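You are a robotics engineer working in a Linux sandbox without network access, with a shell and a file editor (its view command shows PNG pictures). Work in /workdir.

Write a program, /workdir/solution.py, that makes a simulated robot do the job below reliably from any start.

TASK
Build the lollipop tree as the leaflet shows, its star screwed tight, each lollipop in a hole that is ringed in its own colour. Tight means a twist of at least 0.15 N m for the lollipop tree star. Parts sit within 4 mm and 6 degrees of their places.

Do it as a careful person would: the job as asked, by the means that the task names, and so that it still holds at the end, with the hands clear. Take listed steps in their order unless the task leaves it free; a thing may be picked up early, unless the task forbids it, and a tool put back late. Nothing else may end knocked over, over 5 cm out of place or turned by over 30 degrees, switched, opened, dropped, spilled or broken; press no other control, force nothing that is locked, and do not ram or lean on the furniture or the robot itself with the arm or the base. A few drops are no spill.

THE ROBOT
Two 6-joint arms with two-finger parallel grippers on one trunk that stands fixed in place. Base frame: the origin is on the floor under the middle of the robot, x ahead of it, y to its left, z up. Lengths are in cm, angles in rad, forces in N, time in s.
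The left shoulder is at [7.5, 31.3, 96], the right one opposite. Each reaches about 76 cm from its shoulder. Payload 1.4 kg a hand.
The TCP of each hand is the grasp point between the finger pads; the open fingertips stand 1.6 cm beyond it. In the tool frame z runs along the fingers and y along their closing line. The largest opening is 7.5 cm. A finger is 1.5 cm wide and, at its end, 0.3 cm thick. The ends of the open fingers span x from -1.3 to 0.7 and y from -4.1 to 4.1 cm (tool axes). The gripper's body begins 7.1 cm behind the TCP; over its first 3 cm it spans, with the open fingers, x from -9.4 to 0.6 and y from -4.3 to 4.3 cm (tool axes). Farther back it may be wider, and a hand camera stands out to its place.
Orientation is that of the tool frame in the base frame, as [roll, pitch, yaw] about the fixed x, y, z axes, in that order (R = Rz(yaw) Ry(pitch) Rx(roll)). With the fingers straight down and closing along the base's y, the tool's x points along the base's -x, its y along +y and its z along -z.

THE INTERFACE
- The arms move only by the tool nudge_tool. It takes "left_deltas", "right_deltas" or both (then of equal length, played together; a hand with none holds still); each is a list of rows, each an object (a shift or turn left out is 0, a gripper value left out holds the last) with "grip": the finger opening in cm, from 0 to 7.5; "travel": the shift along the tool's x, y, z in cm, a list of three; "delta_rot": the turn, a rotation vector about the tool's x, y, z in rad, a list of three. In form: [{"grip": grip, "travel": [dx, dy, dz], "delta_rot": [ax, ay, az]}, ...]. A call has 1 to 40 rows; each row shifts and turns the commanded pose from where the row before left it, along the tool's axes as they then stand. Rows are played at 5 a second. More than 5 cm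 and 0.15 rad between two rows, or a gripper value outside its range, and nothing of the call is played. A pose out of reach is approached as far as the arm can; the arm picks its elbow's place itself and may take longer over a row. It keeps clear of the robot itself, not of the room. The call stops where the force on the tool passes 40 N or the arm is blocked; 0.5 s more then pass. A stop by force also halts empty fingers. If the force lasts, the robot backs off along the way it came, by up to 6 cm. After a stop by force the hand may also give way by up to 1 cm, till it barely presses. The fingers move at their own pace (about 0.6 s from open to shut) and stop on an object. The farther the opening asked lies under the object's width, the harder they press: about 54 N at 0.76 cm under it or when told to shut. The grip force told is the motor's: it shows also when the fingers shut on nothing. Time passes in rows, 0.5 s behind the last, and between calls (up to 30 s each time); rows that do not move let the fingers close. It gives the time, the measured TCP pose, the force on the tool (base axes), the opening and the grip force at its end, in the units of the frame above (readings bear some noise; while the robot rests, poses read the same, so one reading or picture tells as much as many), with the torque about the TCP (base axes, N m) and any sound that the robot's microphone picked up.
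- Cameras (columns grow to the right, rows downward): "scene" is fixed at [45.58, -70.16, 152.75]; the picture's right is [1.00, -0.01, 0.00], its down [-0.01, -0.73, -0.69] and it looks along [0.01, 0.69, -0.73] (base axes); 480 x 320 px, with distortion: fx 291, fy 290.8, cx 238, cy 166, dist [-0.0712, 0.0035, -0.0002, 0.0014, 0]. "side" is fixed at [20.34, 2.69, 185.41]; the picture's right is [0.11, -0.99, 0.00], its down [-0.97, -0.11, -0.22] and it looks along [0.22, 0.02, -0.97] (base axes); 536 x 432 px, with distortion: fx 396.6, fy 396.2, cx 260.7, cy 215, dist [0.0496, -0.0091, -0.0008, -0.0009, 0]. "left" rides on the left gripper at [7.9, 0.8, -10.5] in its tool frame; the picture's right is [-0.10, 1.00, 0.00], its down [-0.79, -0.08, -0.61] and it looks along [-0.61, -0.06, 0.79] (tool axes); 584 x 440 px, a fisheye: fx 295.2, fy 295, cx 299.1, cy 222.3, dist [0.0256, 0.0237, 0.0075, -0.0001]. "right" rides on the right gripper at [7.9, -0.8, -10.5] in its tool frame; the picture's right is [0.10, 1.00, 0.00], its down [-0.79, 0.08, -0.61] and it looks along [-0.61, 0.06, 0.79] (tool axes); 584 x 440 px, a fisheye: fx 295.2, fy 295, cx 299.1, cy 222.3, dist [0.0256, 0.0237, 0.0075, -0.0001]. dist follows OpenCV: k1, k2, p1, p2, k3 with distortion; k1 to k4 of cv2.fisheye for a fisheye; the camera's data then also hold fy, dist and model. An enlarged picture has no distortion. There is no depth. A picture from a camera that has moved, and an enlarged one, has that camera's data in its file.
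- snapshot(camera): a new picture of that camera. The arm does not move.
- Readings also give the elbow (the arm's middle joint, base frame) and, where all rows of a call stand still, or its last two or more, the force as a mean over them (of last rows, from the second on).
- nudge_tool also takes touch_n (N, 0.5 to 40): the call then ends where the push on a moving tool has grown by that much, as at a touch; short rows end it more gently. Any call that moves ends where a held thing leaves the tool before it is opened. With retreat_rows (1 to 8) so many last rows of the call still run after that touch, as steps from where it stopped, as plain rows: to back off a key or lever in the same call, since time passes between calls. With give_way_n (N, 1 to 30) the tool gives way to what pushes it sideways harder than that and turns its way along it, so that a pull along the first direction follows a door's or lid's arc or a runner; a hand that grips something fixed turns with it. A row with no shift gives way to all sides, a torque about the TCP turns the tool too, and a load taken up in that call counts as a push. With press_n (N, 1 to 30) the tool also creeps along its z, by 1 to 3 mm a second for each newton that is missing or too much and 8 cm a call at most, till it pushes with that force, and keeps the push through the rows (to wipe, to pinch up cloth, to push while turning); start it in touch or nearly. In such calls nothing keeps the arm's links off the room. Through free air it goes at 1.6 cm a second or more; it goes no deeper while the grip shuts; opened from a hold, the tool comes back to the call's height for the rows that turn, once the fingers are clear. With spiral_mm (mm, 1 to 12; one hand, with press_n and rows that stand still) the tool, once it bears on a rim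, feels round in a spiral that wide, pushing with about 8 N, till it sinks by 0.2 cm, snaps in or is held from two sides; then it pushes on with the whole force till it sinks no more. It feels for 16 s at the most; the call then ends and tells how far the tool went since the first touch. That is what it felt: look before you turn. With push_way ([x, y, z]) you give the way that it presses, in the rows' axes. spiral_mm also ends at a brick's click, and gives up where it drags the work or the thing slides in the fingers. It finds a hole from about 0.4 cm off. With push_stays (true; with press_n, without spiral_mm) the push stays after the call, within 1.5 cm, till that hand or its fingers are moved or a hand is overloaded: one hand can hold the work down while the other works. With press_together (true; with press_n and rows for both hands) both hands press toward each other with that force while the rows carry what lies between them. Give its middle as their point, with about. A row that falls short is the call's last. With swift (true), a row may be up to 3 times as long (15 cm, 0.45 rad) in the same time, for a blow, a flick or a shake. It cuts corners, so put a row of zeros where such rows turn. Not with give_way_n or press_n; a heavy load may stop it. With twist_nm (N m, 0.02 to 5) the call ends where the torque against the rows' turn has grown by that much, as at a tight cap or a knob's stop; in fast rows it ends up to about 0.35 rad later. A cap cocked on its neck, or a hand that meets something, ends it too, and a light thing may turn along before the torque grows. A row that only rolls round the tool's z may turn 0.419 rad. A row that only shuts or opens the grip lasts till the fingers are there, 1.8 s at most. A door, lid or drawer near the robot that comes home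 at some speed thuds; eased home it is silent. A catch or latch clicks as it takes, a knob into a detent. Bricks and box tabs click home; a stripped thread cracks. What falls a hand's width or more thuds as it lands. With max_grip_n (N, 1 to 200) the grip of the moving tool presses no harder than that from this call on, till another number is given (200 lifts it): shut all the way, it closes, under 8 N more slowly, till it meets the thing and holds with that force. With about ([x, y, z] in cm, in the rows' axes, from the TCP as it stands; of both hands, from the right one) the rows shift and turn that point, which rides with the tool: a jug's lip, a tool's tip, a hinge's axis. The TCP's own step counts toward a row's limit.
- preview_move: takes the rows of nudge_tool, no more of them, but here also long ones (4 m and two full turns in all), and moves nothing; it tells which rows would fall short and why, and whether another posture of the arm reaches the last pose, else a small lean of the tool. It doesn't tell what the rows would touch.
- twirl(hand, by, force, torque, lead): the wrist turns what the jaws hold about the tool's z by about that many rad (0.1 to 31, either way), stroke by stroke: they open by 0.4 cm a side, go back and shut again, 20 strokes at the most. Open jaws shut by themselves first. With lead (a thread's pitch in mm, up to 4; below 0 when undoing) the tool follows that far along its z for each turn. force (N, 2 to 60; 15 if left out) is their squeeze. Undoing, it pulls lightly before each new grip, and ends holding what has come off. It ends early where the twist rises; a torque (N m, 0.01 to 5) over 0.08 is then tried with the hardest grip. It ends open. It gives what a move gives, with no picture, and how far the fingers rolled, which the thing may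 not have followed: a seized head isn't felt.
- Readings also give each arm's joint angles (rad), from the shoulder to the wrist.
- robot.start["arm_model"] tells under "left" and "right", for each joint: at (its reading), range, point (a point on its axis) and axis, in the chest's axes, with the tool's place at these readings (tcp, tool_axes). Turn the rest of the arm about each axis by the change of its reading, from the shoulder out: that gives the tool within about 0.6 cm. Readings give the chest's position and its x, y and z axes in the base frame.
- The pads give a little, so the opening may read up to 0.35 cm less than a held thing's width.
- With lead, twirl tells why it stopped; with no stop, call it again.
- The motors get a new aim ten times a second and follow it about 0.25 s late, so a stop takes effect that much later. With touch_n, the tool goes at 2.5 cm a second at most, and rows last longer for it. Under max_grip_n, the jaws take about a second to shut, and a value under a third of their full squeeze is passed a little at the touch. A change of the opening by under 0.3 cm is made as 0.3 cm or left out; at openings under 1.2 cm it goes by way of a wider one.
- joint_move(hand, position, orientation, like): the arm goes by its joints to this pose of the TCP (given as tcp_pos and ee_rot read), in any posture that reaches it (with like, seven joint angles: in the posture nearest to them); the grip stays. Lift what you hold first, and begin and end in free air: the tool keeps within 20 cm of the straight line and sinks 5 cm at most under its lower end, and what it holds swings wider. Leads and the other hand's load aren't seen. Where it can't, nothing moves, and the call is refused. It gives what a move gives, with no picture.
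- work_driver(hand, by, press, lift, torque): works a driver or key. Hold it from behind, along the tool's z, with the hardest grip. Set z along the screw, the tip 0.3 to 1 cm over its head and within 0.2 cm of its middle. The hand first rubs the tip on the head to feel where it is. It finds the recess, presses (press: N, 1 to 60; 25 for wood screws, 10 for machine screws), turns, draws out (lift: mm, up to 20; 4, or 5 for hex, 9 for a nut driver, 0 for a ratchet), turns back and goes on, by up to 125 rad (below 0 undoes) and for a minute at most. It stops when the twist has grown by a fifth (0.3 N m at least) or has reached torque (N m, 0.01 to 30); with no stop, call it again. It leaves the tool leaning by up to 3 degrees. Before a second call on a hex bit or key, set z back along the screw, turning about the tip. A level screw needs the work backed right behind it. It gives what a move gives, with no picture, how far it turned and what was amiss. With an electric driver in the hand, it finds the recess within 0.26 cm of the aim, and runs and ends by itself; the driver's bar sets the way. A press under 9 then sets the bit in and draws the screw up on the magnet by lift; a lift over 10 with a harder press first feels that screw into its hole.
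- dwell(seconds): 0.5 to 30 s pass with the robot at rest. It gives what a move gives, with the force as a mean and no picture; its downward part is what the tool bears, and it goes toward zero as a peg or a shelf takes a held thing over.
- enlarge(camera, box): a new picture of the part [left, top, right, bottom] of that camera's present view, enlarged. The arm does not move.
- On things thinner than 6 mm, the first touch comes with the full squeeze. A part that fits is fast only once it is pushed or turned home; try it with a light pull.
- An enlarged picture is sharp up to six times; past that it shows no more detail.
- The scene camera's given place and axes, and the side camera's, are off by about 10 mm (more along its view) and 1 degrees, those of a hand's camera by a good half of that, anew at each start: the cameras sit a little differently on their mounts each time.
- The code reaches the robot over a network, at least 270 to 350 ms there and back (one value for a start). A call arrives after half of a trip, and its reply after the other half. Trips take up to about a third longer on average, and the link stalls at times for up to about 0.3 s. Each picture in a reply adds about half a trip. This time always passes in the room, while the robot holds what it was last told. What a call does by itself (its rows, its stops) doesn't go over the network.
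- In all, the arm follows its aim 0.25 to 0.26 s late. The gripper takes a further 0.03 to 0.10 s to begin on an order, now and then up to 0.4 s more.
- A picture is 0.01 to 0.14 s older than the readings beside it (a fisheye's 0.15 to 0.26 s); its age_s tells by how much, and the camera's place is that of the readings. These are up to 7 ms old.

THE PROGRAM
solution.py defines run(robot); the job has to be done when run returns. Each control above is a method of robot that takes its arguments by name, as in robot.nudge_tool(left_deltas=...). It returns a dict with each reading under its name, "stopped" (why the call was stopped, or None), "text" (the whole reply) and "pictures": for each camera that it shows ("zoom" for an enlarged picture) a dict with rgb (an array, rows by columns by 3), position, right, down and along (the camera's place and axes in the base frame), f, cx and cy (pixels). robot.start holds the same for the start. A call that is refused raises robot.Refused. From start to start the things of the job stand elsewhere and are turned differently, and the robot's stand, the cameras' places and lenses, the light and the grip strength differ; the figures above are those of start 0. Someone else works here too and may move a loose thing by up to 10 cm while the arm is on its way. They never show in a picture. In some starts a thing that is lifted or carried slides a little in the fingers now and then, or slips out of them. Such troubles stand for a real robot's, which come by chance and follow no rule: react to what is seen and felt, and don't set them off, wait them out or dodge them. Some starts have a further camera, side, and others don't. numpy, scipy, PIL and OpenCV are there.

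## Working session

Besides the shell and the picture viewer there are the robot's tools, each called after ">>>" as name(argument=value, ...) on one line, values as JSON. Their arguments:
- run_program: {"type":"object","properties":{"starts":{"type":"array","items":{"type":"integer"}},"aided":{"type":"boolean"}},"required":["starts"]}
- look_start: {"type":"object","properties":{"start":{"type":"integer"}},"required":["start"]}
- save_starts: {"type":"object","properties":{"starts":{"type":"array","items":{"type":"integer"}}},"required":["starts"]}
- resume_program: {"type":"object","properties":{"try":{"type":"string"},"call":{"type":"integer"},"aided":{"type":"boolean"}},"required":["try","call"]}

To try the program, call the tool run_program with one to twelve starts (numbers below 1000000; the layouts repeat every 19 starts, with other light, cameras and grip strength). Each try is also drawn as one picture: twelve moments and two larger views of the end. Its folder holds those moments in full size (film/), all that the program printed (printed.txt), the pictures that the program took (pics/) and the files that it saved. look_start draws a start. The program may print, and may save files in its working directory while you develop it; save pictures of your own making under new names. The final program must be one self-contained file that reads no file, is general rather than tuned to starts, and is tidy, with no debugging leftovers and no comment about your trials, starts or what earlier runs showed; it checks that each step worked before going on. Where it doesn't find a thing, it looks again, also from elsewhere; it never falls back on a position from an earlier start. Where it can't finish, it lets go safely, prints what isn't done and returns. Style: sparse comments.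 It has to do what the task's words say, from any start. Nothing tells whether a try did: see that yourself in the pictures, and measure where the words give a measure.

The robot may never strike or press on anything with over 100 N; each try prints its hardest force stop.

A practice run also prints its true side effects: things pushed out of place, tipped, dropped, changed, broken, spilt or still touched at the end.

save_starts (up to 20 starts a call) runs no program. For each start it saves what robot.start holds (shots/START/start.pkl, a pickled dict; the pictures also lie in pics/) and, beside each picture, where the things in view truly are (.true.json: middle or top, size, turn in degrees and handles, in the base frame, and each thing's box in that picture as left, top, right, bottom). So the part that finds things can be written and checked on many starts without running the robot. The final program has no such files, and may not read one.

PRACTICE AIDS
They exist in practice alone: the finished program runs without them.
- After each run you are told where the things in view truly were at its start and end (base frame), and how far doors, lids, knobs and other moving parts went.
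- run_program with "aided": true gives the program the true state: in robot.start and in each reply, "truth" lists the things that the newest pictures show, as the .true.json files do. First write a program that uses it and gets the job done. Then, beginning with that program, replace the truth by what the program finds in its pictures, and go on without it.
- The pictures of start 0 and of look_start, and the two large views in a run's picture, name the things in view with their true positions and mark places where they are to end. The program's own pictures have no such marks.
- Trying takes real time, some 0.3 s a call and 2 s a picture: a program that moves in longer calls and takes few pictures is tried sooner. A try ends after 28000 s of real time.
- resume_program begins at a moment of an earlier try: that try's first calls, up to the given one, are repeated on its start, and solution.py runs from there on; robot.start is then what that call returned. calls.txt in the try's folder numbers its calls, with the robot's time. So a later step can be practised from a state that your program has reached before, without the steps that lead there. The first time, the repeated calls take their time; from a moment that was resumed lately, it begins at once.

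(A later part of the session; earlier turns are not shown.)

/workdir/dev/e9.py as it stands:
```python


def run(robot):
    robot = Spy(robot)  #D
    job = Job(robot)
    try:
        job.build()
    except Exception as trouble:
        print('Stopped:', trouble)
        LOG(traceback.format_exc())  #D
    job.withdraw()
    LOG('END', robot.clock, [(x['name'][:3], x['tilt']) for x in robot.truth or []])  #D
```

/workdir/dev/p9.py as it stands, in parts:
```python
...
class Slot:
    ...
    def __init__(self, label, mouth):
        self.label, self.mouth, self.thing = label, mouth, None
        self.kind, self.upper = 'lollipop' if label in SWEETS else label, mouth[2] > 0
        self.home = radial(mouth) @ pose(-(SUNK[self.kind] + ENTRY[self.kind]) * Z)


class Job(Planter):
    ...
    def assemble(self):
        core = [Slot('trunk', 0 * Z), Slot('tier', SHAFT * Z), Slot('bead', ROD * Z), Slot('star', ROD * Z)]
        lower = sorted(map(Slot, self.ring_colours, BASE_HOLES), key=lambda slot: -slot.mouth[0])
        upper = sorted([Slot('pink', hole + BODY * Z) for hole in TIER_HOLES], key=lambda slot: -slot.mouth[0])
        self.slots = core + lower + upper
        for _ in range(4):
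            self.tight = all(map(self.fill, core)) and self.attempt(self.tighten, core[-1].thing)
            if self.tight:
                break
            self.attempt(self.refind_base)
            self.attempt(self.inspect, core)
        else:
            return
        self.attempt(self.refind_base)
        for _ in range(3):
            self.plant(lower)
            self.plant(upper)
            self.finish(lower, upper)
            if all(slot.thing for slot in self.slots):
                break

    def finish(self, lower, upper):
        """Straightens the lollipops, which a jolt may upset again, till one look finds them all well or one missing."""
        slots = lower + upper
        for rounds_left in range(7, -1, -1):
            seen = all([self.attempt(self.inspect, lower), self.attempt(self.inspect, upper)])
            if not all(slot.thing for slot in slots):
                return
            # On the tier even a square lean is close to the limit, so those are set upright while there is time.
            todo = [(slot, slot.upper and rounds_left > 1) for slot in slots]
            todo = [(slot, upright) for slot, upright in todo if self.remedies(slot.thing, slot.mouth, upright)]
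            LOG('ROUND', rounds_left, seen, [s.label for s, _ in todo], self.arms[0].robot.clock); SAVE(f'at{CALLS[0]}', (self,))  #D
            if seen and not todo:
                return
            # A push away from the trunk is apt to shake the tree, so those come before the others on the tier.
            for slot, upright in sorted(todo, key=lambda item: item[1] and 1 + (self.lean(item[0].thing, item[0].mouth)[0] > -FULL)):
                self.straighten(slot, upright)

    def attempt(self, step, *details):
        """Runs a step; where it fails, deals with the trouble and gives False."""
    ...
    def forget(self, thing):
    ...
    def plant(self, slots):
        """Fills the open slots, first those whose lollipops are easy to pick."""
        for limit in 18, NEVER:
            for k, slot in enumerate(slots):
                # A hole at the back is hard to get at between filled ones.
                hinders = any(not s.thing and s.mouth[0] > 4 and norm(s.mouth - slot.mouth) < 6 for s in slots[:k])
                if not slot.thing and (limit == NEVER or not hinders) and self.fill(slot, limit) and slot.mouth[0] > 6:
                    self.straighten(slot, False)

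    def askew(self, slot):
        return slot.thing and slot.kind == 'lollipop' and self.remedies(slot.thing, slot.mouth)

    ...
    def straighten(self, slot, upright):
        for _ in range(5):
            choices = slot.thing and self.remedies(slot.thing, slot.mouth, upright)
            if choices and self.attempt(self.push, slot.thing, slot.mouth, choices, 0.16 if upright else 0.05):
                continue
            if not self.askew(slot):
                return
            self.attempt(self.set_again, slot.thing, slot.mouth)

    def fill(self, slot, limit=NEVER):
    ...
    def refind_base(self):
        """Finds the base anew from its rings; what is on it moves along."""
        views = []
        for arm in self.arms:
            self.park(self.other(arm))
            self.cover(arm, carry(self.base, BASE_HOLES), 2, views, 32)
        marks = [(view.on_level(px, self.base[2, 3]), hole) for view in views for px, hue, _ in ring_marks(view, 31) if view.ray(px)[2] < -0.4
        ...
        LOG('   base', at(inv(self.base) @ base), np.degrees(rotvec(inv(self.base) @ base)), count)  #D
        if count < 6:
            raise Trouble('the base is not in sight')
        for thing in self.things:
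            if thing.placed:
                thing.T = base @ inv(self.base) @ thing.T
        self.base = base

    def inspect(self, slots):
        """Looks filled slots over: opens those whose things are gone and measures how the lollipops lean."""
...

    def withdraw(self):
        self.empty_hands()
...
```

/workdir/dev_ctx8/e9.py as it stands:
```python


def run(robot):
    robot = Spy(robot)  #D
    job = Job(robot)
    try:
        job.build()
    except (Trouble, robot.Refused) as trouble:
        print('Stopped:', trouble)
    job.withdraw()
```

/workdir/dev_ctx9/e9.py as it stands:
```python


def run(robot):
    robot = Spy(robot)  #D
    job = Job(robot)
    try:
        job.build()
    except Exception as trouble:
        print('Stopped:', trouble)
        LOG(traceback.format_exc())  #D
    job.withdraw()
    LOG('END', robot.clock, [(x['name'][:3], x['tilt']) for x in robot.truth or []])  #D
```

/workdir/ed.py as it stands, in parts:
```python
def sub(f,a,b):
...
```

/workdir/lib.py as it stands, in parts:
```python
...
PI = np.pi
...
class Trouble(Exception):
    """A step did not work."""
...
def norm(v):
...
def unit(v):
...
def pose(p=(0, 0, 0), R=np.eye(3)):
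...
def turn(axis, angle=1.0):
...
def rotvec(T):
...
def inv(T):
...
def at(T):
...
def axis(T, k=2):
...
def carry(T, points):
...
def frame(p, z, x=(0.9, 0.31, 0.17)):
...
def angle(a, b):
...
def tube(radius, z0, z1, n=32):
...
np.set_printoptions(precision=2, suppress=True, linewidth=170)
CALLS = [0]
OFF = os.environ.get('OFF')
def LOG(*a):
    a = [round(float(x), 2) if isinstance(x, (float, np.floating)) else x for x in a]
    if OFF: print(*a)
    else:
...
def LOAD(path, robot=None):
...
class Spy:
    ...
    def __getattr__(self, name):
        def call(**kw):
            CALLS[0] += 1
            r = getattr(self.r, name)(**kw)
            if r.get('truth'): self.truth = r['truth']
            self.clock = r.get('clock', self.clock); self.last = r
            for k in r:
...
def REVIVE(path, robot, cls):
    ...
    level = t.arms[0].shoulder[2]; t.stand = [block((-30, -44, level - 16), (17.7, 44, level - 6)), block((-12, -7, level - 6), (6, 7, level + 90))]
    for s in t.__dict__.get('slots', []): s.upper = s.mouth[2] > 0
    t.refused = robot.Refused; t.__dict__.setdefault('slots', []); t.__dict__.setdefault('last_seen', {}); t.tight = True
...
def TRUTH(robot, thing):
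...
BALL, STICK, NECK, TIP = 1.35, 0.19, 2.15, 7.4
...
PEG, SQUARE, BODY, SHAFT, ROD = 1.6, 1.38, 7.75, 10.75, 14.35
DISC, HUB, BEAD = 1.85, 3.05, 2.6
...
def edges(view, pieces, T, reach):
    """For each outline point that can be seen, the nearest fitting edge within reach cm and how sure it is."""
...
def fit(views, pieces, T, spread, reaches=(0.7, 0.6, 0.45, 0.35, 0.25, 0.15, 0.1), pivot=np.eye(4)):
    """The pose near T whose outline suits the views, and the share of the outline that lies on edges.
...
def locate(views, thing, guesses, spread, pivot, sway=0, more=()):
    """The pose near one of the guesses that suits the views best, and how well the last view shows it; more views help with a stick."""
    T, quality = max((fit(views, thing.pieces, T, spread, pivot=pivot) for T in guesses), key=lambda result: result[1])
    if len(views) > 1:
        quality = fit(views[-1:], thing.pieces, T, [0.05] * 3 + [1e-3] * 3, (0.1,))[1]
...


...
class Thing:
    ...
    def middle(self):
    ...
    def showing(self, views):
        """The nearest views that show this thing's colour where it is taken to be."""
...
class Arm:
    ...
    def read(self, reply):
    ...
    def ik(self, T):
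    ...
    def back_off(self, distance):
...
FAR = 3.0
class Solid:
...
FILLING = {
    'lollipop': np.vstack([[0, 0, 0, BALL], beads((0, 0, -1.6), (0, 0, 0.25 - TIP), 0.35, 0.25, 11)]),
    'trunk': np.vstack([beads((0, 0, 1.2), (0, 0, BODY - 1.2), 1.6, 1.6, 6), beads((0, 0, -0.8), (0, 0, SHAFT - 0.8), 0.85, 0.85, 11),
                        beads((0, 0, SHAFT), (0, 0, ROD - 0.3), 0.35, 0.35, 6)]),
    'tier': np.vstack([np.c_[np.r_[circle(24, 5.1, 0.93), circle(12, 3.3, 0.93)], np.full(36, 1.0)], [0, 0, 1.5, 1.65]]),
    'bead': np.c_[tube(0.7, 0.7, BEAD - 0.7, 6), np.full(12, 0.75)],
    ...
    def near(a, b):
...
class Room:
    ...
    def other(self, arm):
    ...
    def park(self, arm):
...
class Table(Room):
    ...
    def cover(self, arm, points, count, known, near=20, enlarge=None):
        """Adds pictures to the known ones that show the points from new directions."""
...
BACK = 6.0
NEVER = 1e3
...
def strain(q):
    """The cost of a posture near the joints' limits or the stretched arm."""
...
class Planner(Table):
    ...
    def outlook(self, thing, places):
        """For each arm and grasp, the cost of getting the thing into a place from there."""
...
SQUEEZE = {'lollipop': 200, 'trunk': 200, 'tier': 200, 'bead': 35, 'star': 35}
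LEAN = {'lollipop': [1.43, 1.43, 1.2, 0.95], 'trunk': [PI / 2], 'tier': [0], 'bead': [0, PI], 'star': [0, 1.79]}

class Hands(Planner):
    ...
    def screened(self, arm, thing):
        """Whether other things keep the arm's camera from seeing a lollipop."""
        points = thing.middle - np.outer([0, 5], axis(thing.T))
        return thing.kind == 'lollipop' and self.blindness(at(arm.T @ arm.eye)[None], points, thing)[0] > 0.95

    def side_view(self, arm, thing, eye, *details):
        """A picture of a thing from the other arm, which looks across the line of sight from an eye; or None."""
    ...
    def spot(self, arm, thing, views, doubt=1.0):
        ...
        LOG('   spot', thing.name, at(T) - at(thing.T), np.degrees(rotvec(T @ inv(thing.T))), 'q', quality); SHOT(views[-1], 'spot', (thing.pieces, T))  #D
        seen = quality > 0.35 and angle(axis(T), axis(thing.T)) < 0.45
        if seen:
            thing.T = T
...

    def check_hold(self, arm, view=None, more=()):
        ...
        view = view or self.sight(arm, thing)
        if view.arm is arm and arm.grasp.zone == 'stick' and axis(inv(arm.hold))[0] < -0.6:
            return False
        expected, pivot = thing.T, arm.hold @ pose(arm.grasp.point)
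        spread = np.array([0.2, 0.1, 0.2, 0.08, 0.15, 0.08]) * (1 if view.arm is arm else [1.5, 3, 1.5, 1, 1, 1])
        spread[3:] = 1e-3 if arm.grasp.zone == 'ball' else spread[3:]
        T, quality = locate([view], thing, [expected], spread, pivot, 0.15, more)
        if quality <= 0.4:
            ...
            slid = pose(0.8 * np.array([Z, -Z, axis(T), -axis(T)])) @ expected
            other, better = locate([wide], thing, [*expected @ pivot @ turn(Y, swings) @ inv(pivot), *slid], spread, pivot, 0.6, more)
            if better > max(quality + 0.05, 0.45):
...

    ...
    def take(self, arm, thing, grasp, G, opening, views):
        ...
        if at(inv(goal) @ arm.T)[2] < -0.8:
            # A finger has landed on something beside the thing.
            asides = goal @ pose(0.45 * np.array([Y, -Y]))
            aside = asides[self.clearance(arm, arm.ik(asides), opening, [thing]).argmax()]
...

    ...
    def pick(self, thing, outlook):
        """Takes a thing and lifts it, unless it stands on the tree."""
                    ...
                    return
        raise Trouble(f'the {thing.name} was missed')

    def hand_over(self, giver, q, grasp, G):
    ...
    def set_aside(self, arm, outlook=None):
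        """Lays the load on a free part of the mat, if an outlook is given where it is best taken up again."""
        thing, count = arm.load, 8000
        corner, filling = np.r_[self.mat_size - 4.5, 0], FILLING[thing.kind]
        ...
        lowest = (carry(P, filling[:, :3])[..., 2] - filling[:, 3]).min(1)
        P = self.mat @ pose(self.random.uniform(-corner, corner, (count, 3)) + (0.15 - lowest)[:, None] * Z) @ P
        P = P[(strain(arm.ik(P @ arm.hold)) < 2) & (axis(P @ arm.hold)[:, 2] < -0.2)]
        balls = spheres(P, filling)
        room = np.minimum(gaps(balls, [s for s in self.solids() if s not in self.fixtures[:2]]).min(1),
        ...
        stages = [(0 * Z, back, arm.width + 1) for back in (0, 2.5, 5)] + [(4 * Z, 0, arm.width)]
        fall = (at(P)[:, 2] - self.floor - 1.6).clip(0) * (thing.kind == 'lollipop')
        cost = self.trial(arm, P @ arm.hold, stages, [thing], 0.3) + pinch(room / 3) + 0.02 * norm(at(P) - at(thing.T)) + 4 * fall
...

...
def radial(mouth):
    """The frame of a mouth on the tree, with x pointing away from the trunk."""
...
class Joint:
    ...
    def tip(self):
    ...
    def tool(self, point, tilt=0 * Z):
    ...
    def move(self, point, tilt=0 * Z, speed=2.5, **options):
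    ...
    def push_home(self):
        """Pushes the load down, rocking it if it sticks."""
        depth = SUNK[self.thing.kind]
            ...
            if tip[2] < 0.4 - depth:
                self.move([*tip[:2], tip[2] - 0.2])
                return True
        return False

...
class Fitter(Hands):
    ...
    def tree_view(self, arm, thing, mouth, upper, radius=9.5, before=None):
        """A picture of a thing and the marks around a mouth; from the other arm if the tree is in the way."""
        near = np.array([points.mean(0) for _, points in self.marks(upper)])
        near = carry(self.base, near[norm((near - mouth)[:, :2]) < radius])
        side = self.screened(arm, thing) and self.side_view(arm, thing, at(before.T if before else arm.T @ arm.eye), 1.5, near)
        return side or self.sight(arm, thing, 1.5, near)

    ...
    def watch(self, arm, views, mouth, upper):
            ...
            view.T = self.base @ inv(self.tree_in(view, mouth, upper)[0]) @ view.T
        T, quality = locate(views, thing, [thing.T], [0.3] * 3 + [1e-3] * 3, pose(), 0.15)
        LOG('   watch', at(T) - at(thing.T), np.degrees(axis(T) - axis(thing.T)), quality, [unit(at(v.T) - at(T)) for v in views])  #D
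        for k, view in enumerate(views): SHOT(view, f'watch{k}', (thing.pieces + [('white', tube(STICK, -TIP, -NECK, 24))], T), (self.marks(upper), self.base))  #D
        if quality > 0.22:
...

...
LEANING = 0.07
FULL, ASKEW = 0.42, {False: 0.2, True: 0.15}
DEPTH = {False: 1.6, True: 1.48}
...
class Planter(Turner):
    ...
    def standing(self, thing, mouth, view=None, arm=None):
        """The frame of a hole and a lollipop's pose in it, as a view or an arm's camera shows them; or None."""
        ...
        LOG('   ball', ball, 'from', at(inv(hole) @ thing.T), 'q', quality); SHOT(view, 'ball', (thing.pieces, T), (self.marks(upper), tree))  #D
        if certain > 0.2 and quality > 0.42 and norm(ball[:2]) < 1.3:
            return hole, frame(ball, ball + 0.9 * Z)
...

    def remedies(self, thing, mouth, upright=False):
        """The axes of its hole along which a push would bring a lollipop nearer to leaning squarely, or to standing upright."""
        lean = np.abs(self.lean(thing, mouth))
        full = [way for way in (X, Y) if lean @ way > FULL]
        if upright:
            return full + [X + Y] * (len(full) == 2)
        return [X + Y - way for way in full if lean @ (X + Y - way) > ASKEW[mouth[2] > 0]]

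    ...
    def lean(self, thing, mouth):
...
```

View /workdir/a.png

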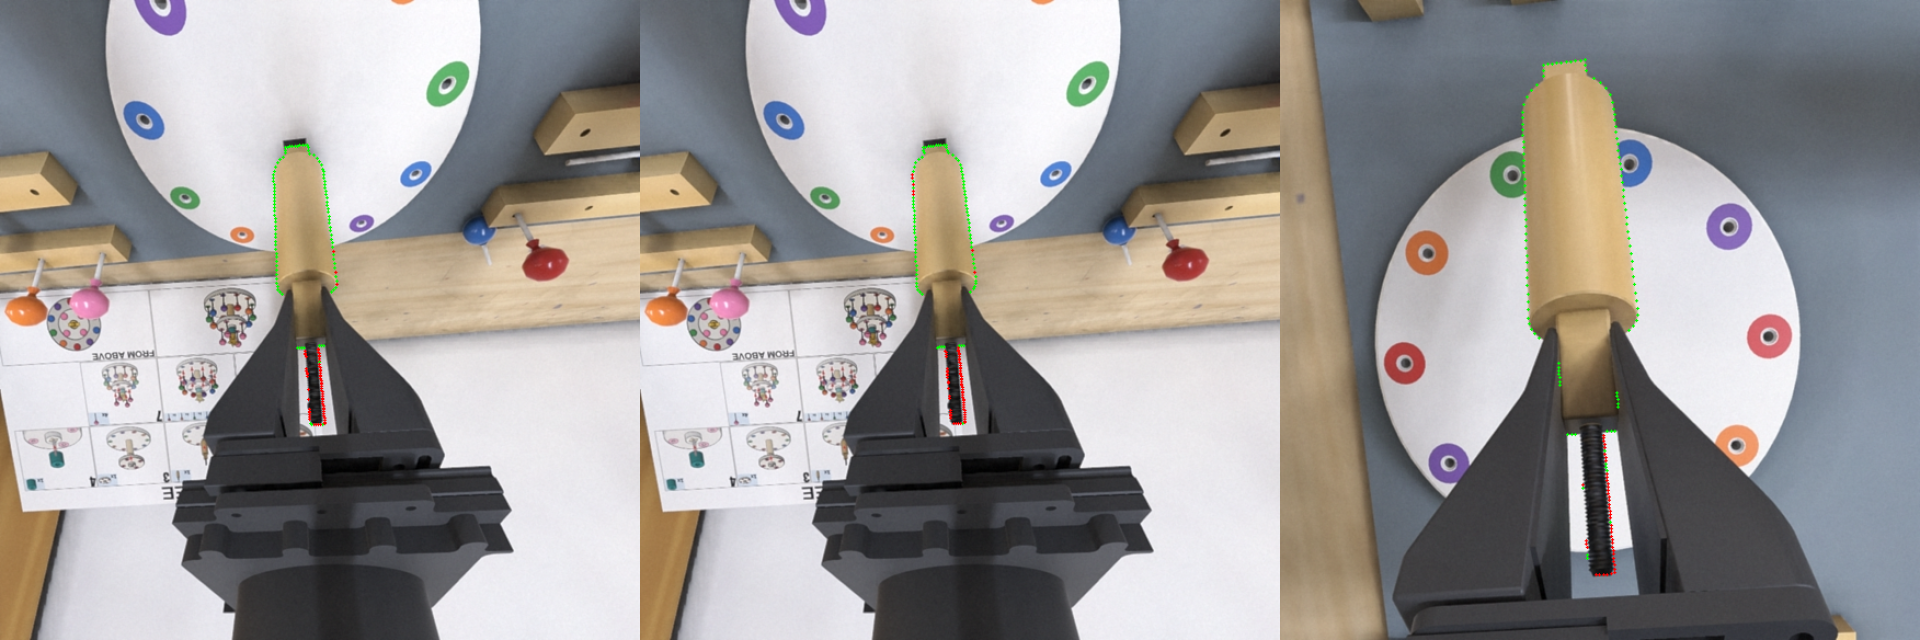

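```bash
cd /workdir && export OMP_NUM_THREADS=1 OPENBLAS_NUM_THREADS=1; cat > t33.py <<'E'
exec(open('tl.py').read())
import re,collections
R=collections.defaultdict(list)
for run in sorted(glob.glob('runs/056_start*')+glob.glob('runs/054_start*')):
    log={};ctx=''
    for l in open(run+'/log.txt'):
        m=re.match(r'(\d+) +(\w+)',l)
        if not m: continue
        if m[2] in('push','pick','ROUND','FILLED','release','PUSHED','LEAN'): ctx=m[2]+(' pink' if ('pink' in l or '9.6' in l) else '')
        if m[2]=='ball': log.setdefault(int(m[1]),[]).append((ctx,l))
    for f in sorted(glob.glob(run+'/dbg/*_ball.pkl')+glob.glob(run+'/dbg/*_tree.pkl')):
        n,tag=os.path.basename(f)[:-4].split('_')
        if run.endswith('15') and int(n)>1640: continue
        v,sh=LOAD(f)
        if tag=='ball':
            if len(log[int(n)])>1: continue
            ctx,l=log[int(n)][0]
            R[ctx].append((unit(at(v.T)-at(sh[0][1]))[2],float(l.split()[-1]),run[5:]+':'+n))
        else:
            T=sh[1][1];k=len(sh[1][0]);up=len(sh[0][0])==5
            R['tree',up,k,len(sh[1][0][0][1])].append((unit(at(v.T)-[*at(T)[:2],at(sh[0][1])[2]+BODY*up+DISC*up*0])[2],0,run[5:]+':'+n))
for k,L in R.items():
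    A=np.array([x[:2] for x in L],float)
    print(k,len(L),'elev',np.percentile(A[:,0],[0,5,15,50]),'q',np.percentile(A[:,1],[5,15,50]),[(x[2],round(x[0],2),x[1]) for x in sorted(L)[:3]])
E
python t33.py; grep -n "TIER_HOLES =" dev/p*.py; sed -n '/def cover/,/^    def /p' dev/p5.py; sed -n '/^def fit_rings/,/^def /p' dev/p2.py
```

```text
('tree', False, 4, 8) 14 elev [0.71 0.71 0.73 0.78] q [0. 0. 0.] [('056_start15:0160', np.float64(0.71), 0), ('056_start15:0153', np.float64(0.71), 0), ('054_start11:0164', np.float64(0.73), 0)]
('tree', False, 4, 32) 8 elev [0.85 0.86 0.87 0.9 ] q [0. 0. 0.] [('054_start2:0161', np.float64(0.85), 0), ('056_start13:0170', np.float64(0.87), 0), ('056_start15:0188', np.float64(0.88), 0)]
('tree', True, 1, 64) 15 elev [0.65 0.66 0.66 0.75] q [0. 0. 0.] [('056_start15:0253', np.float64(0.65), 0), ('056_start15:0236', np.float64(0.66), 0), ('056_start15:0244', np.float64(0.66), 0)]
('tree', True, 7, 64) 17 elev [0.08 0.09 0.12 0.22] q [0. 0. 0.] [('056_start0:0256', np.float64(0.08), 0), ('056_start0:0277', np.float64(0.1), 0), ('056_start0:0298', np.float64(0.11), 0)]
('tree', False, 2, 216) 94 elev [0.48 0.6  0.7  0.78] q [0. 0. 0.] [('056_start13:0924', np.float64(0.48), 0), ('056_start13:0922', np.float64(0.51), 0), ('056_start13:0736', np.float64(0.53), 0)]
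pick 70 elev [0.02 0.2  0.32 0.52] q [0.35 0.5  0.69] [('056_start13:0932', np.float64(0.02), 0.64), ('056_start13:0744', np.float64(0.09), 0.59), ('056_start15:0572', np.float64(0.14), 0.3)]
release 90 elev [0.1  0.24 0.41 0.6 ] q [0.71 0.77 0.84] [('056_start15:1633', np.float64(0.1), 0.44), ('056_start13:0936', np.float64(0.11), 0.91), ('056_start13:0748', np.float64(0.15), 0.87)]
('tree', True, 2, 216) 32 elev [0.68 0.81 0.82 0.84] q [0. 0. 0.] [('056_start13:1146', np.float64(0.68), 0), ('054_start16:1111', np.float64(0.81), 0), ('054_start6:1074', np.float64(0.81), 0)]
pick pink 20 elev [0.24 0.48 0.51 0.54] q [0.49 0.52 0.63] [('056_start13:1154', np.float64(0.24), 0.7), ('056_start15:1105', np.float64(0.49), 0.52), ('056_start15:1230', np.float64(0.51), 0.58)]
push 199 elev [0.25 0.31 0.69 0.88] q [0.74 0.79 0.89] [('054_start11:1428', np.float64(0.25), 0.74), ('054_start11:1422', np.float64(0.25), 0.78), ('054_start11:1424', np.float64(0.25), 0.74)]
push pink 375 elev [0.22 0.53 0.83 0.94] q [0.75 0.79 0.87] [('056_start15:1491', np.float64(0.22), 0.69), ('056_start15:1489', np.float64(0.22), 0.7), ('056_start15:1499', np.float64(0.23), 0.73)]
dev/p2b.py:26:TIER_HOLES = circle(4, 4.6, DISC, PI / 4)
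    def cover(self, arm, points, count, known, near=20, enlarge=None):
        """Adds pictures to the known ones that show the points from new directions."""
        def worth(E):
            c = carry(inv(E), points)
            rays = unit(points - at(E)[..., None, :])
            shown = arm.lens.sample(unhidden(arm.lens), arm.lens.pixel(c)) * (c[..., 2] > 0.55 * norm(c))
            return shown * np.clip((50 - norm(c)) / 20, 0, 1) * np.clip(-2.5 * rays[..., 2] - 1, 0, 1), rays

        q = self.lookouts(arm, self.random.permutation(points), near, 40, 5000)[:400]
        gain, rays = worth(arm.fk(q) @ arm.eye)
        counted = 0
        for _ in range(min(count, len(q))):
            for view in known[counted:]:
                had, ways = worth(view.T)
                gain = gain * (1 - had * (0.4 + 0.6 * np.exp(-(angle(rays, ways) / 0.4) ** 2)))
            counted = len(known)
            best = np.argmax(gain.sum(1) / (4 + np.abs(q - arm.q).max(1)))
            gain[best] = 0
            if self.reach(arm, q[best], 7.5):
                known.append(self.look(arm, enlarge))
```

```bash
cd /workdir && export OMP_NUM_THREADS=1 OPENBLAS_NUM_THREADS=1; cat > e.py <<'E'
from ed import sub
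# alternatives by support
sub('p2b', '''    T, quality = max((fit(views, thing.pieces, T, spread, pivot=pivot) for T in guesses), key=lambda result: result[1])
''', '''    fits = [fit(views, thing.pieces, T, spread, pivot=pivot) for T in guesses]
    T, quality = max(fits, key=lambda result: result[1] * (len(edges(views[-1], thing.pieces, result[0], 0.1)[0]) + 5))
''')
sub('p7', '''        seen = quality > 0.35 and angle(axis(T), axis(thing.T)) < 0.45
''', '''        coloured = thing.kind == 'lollipop' and Thing(thing.kind, T, thing.colour).showing(views[-1:])
        seen = quality > (0.22 if coloured else 0.35) and angle(axis(T), axis(thing.T)) < 0.45
''')
sub('p7', "points, thing)[0] > 0.95", "points, thing)[0] > 0.8")
sub('p7', '''        if view.arm is arm and arm.grasp.zone == 'stick' and axis(inv(arm.hold))[0] < -0.6:
            return False
''', '''        # A hand's own camera looks along a stick that it holds, and may have the ball behind the fingers.
        along = view.arm is arm and arm.grasp.zone == 'stick' and not more
        if along and axis(inv(arm.hold))[0] < -0.6:
            return False
''')
sub('p7', "spread, pivot, 0.15, more)", "spread, pivot, 0 if along else 0.15, more)")
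sub('p7', "spread, pivot, 0.6, more)", "spread, pivot, 0 if along else 0.6, more)")
sub('p7', "'lollipop': [1.43, 1.43, 1.2, 0.95]", "'lollipop': [PI / 2, 1.43, 1.43, 1.2, 0.95]")
sub('p7', '''        P = self.mat @ pose(self.random.uniform(-corner, corner, (count, 3)) + (0.15 - lowest)[:, None] * Z) @ P
        P = P[(strain(arm.ik(P @ arm.hold)) < 2) & (axis(P @ arm.hold)[:, 2] < -0.2)]
''', '''        height = self.random.choice([0, 0, 0, 0.5, 1.2], count)
        P = self.mat @ pose(self.random.uniform(-corner, corner, (count, 3)) + (0.15 + height - lowest)[:, None] * Z) @ P
        possible = (strain(arm.ik(P @ arm.hold)) < 2) & (axis(P @ arm.hold)[:, 2] < -0.2)
        P, height = P[possible], height[possible]
''')
sub('p7', "fall = (at(P)[:, 2] - self.floor - 1.6).clip(0) * (thing.kind == 'lollipop')", "fall = (at(P)[:, 2] - self.floor - 1.6).clip(0) if thing.kind == 'lollipop' else 2 * height")
sub('p7', "thing, count = arm.load, 8000", "thing, count = arm.load, 12000")
sub('p7', '''            # A finger has landed on something beside the thing.
''', '''            # A finger has landed on something.
            if thing.placed or thing.holder:
                arm.back_off(BACK)
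                return False
''')
sub('p7', '''                    return
        raise Trouble(f'the {thing.name} was missed')''', '''                    return
                if thing.placed:
                    break
        raise Trouble(f'the {thing.name} was missed')''')
# fitter
sub('p8', '''        side = self.screened(arm, thing) and self.side_view(arm, thing, at(before.T if before else arm.T @ arm.eye), 1.5, near)
''', '''        eye = at(arm.T @ arm.eye)
        flat = unit(eye - (thing.middle if thing.placed else near.mean(0)))[2] < 0.3
        side = (flat or self.screened(arm, thing)) and self.side_view(arm, thing, at(before.T) if before else eye, 1.5, near)
''')
sub('p8', "from the other arm if the tree is in the way.", "from the other arm if this one sees them poorly.")
sub('p8', "[0.3] * 3 + [1e-3] * 3, pose(), 0.15)", "[0.3] * 3 + [1e-3 if thing.kind == 'lollipop' else 0.04] * 3, pose(), 0.15)")
sub('p8', "(thing.pieces + [('white', tube(STICK, -TIP, -NECK, 24))], T)", "(thing.pieces + [('white', tube(STICK, -TIP, -NECK, 24))] * (thing.kind == 'lollipop'), T)")
sub('p8', '''                self.move([*tip[:2], tip[2] - 0.2])
                return True
''', '''                self.move([*tip[:2], tip[2] - 0.2])
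                return tip[2] > -0.5 - depth
''')
sub('p8', '"""Pushes the load down, rocking it if it sticks."""', '"""Pushes the load down, rocking it if it sticks; beside its place it would go deeper."""')
# planter
sub('p8b', "if certain > 0.2 and quality > 0.42 and norm(ball[:2]) < 1.3:", "if certain > 0.2 and quality > 0.42 and norm(ball[:2]) < 1.3 and unit(at(view.T) - at(T))[2] > 0.25:")
sub('p8b', "FULL, ASKEW = 0.42, {False: 0.2, True: 0.15}", "FULL = 0.42")
sub('p8b', '''    def remedies(self, thing, mouth, upright=False):''', '''    def remedies(self, slot, upright=False):''')
sub('p8b', '''        lean = np.abs(self.lean(thing, mouth))
        full''', '''        lean = np.abs(self.lean(slot.thing, slot.mouth))
        full''')
sub('p8b', "> ASKEW[mouth[2] > 0]]", "> slot.tolerance]")
sub('p9', '''        self.home = radial''', '''        self.tolerance = 0.15 if self.upper else 0.2
        self.home = radial''')
sub('p9', "if self.remedies(slot.thing, slot.mouth, upright)]", "if self.remedies(slot, upright)]")
sub('p9', "and self.remedies(slot.thing, slot.mouth)", "and self.remedies(slot)")
sub('p9', "self.remedies(slot.thing, slot.mouth, upright)", "self.remedies(slot, upright)")
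sub('p9', '''                    self.straighten(slot, False)
''', '''                    self.straighten(slot, False)
                    slot.tolerance = 0.26
''')
sub('p9', '''        """Fills the open slots, first those whose lollipops are easy to pick."""
        for limit in 18, NEVER:
            for k, slot in enumerate(slots):
                # A hole at the back is hard to get at between filled ones.
''', '''        """Fills the open slots, first those whose lollipops are easy to pick."""
        for label in {slot.label for slot in slots} & set(self.last_seen):
            self.attempt(self.loose, label)
        for limit in 18, NEVER:
            for k, slot in enumerate(slots):
                # A hole at the back is hard to get at between filled ones: it comes first, and is straightened at once.
''')
sub('p9', '''            self.attempt(self.set_again, slot.thing, slot.mouth)
''', '''            if not self.attempt(self.set_again, slot.thing, slot.mouth):
                self.attempt(self.refind_base)
                return
''')
sub('p9', '''            self.attempt(self.refind_base)
            self.attempt(self.inspect, core)
''', '''            self.attempt(self.refind_base)
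            self.attempt(self.check_stack, core)
''')
sub('p9', '''        if count < 6:
            raise Trouble('the base is not in sight')
''', '''        if count < 6:
            raise Trouble('the base is not in sight')
        moved = inv(self.base) @ base
        base = self.base @ pose(at(moved) * [1, 1, 0]) @ turn(Z, rotvec(moved)[2])
''')
s=open('dev/p9.py').read()
a=s.index("    def inspect("); b=s.index("    def withdraw(")
s=s[:a]+'''    def check_stack(self, slots):
        """Opens the slots of the parts that are gone from the top of the stack."""
        for slot in [slot for slot in slots[::-1] if slot.thing]:
            thing, views = slot.thing, []
            for arm in self.arms:
                self.park(self.other(arm))
                self.cover(arm, thing.middle[None], 1, views, enlarge=carry(thing.T, FILLING[thing.kind][:, :3]))
            guesses = thing.T @ turn(Z, np.arange(0, PI, 0.4) if thing.kind == 'star' else [0])
            if any(locate([view], thing, guesses, [0.4] * 3 + [0.05] * 3, pose())[1] > 0.35 for view in views):
                return
            LOG('GONE', slot.label, slot.mouth)  #D
            self.forget(thing)

    def look_over(self, slots):
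        """For each filled slot, the nearest views that show its lollipop."""
        views, filled = [], [slot for slot in slots if slot.thing]
        extent = np.r_[carry(self.base, [slot.mouth for slot in slots]), carry(self.base, [slot.mouth + 6 * Z for slot in slots])]
        for k, arm in enumerate(self.arms * 2):
            unseen = [slot.thing.middle for slot in filled if k < 2 or len(slot.thing.showing(views)) < 2]
            if unseen:
                self.park(self.other(arm))
                self.cover(arm, np.array(unseen), 1 + (len(slots) > 4 or k > 1), views, enlarge=extent)
        return {slot: slot.thing.showing(views)[:4] for slot in filled}

    def inspect(self, slots):
        """Measures how the lollipops lean, and opens the slots of those that are gone."""
        for again in False, True:
            shown, shifts = self.look_over(slots), []
            for slot, views in shown.items():
                seen = [s for s in (self.standing(slot.thing, slot.mouth, view) for view in views) if s]
                shifts += [norm(at(hole) - carry(self.base, [slot.mouth])[0]) for hole, _ in seen] or [FAR]
                if seen:
                    ball = np.median([at(T) for _, T in seen], 0)
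                    slot.thing.T = self.base @ radial(slot.mouth) @ frame(ball, ball + 0.9 * Z)
                    LOG('   SEEN', slot.label, slot.mouth, ball[:2], *[at(s[1])[:2] for s in seen], 'truth', TRUTH(self.arms[0].robot, slot.thing))  #D
            gone = [slot for slot, views in shown.items() if len(views) < 2]
            LOG('   shifts', np.percentile(shifts or [0], [50, 100]))  #D
            if again or not gone and np.median(shifts or [0]) < 0.5:
                break
            self.refind_base()
        for slot in gone:
            LOG('GONE', slot.label, slot.mouth)  #D
            self.forget(slot.thing)

'''+s[b:]
open('dev/p9.py','w').write(s)
sub('dbg', '''            CALLS[0] += 1
''', '''            CALLS[0] += 1
            if (self.clock > 4300 or TROUBLES[0] > 24) and not self.__dict__.get('cut'):
                self.cut = 1; raise RuntimeError('cut short')
''')
sub('dbg', "CALLS = [0]\n", "CALLS = [0]; TROUBLES = [0]\n")
sub('dbg', "    if OFF: print(*a)", "    TROUBLES[0] += a[0] == 'TROUBLE'\n    if OFF: print(*a)")
sub('dbg', "s.upper = s.mouth[2] > 0", "s.upper = s.mouth[2] > 0; s.__dict__.setdefault('tolerance', .15 if s.upper else .2)")
E
python e.py; ./build.sh dev/e9.py; grep -n "remedies\|ASKEW" dev/p*.py; cat > t34.py <<'E'
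exec(open('tl.py').read())
v0,((pc,T0),)=LOAD('runs/056_start7/dbg/0133_hold.pkl'); v,_=LOAD('runs/056_start7/dbg/0138_hold.pkl')
T=v.tool@inv(v0.tool)@T0; piv=inv(T0)@v0.tool@pose([-.3,0,.3]); th=Thing('trunk',T)
T1,q=locate([v],th,T@piv@turn(Y,np.arange(-5,6)*.22)@inv(piv),np.array([0.2, 0.1, 0.2, 0.08, 0.15, 0.08]),piv);print(q,at(inv(T)@T1),rotvec(inv(T)@T1))
t,=LOAD('runs/056_start7/at1162.pkl'); arm=[a for a in t.arms if a.load][0]
class Stop(Exception): pass
def reach(*a,**k): raise Stop
t.reach=reach; t.park=lambda a:0
for o in None,t.outlook(arm.load,[t.base@t.slots[7].home]):
    t0=time.time()
    try: t.set_aside(arm,o)
    except Stop: print('ok',time.time()-t0)
E
python t34.py
```

```text
dev/p8b.py:64:    def remedies(self, slot, upright=False):
dev/p9.py:54:            todo = [(slot, upright) for slot, upright in todo if self.remedies(slot, upright)]
dev/p9.py:108:        return slot.thing and slot.kind == 'lollipop' and self.remedies(slot)
dev/p9.py:115:            choices = slot.thing and self.remedies(slot, upright)
0.47928994082840237 [ 0.01 -0.07 -0.04] [-0.01  0.    0.  ]
set aside blue lollipop [ 42.74 -21.22  76.71] [0.93 0.37 0.  ] 2.59
ok 0.21157383918762207
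set aside blue lollipop [37.42 41.04 77.21] [-0.72  0.7   0.  ] 7.46
ok 1.999575138092041
```

```bash
cd /workdir; ls; cat build.sh; wc -l dev/*.py; ls runs | tail -20
```

```text
R0.pkl
R1.pkl
a.png
b.png
balls0.pkl
balls1.pkl
build.sh
cal
conv.py
dev
dev_ctx4
dev_ctx6
dev_ctx7
dev_ctx8
dev_ctx9
e.py
ed.py
ev2.py
kin.py
land.pkl
lg.sh
lib.py
lol.pkl
m0.png
m1.png
mkst.py
mont.py
mt.py
o0.txt
o1.txt
o2.txt
o3.txt
pics
res.pkl
rings.pkl
runs
sh.py
shots
slide.pkl
sm.sh
solution.py
st
start0
stp.py
sv
t.py
t1.py
t10.py
t11.py
t12.py
t13.py
t14.py
t15.py
t16.py
t17.py
t18.py
t19.py
t2.py
t20.py
t21.py
t22.py
t23.py
t24.py
t3.py
t30.py
t31.py
t32.py
t33.py
t34.py
t4.py
t5.py
t6.py
t7.py
t8.py
t9.py
tl.py
#!/bin/bash
# build.sh [extra files] -> solution.py (debug build) and lib.py
cd /workdir; cat dev/p1.py dev/dbg.py dev/p[2-9]*.py > lib.py; cat lib.py "$@" > solution.py
    67 dev/dbg.py
     9 dev/e1.py
    18 dev/e2.py
     2 dev/e3.py
    18 dev/e4.py
    13 dev/e5.py
    23 dev/e6.py
    21 dev/e7.py
     6 dev/e8.py
    12 dev/e9.py
   249 dev/p1.py
   112 dev/p2.py
    51 dev/p2a.py
   194 dev/p2b.py
   300 dev/p2c.py
   175 dev/p3.py
   204 dev/p4.py
   204 dev/p5.py
   233 dev/p6.py
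   252 dev/p7.py
   220 dev/p8.py
    77 dev/p8a.py
   152 dev/p8b.py
   269 dev/p9.py
    87 dev/x0.py
   103 dev/x1.py
  3071 total
046_start5
047_start5
048_start5
049_start1
049_start16
049_start6
049_start9
050_start9
051_start9
052_start9
053_start9
054_start11
054_start16
054_start2
054_start6
055_start2
056_start0
056_start13
056_start15
056_start7
```

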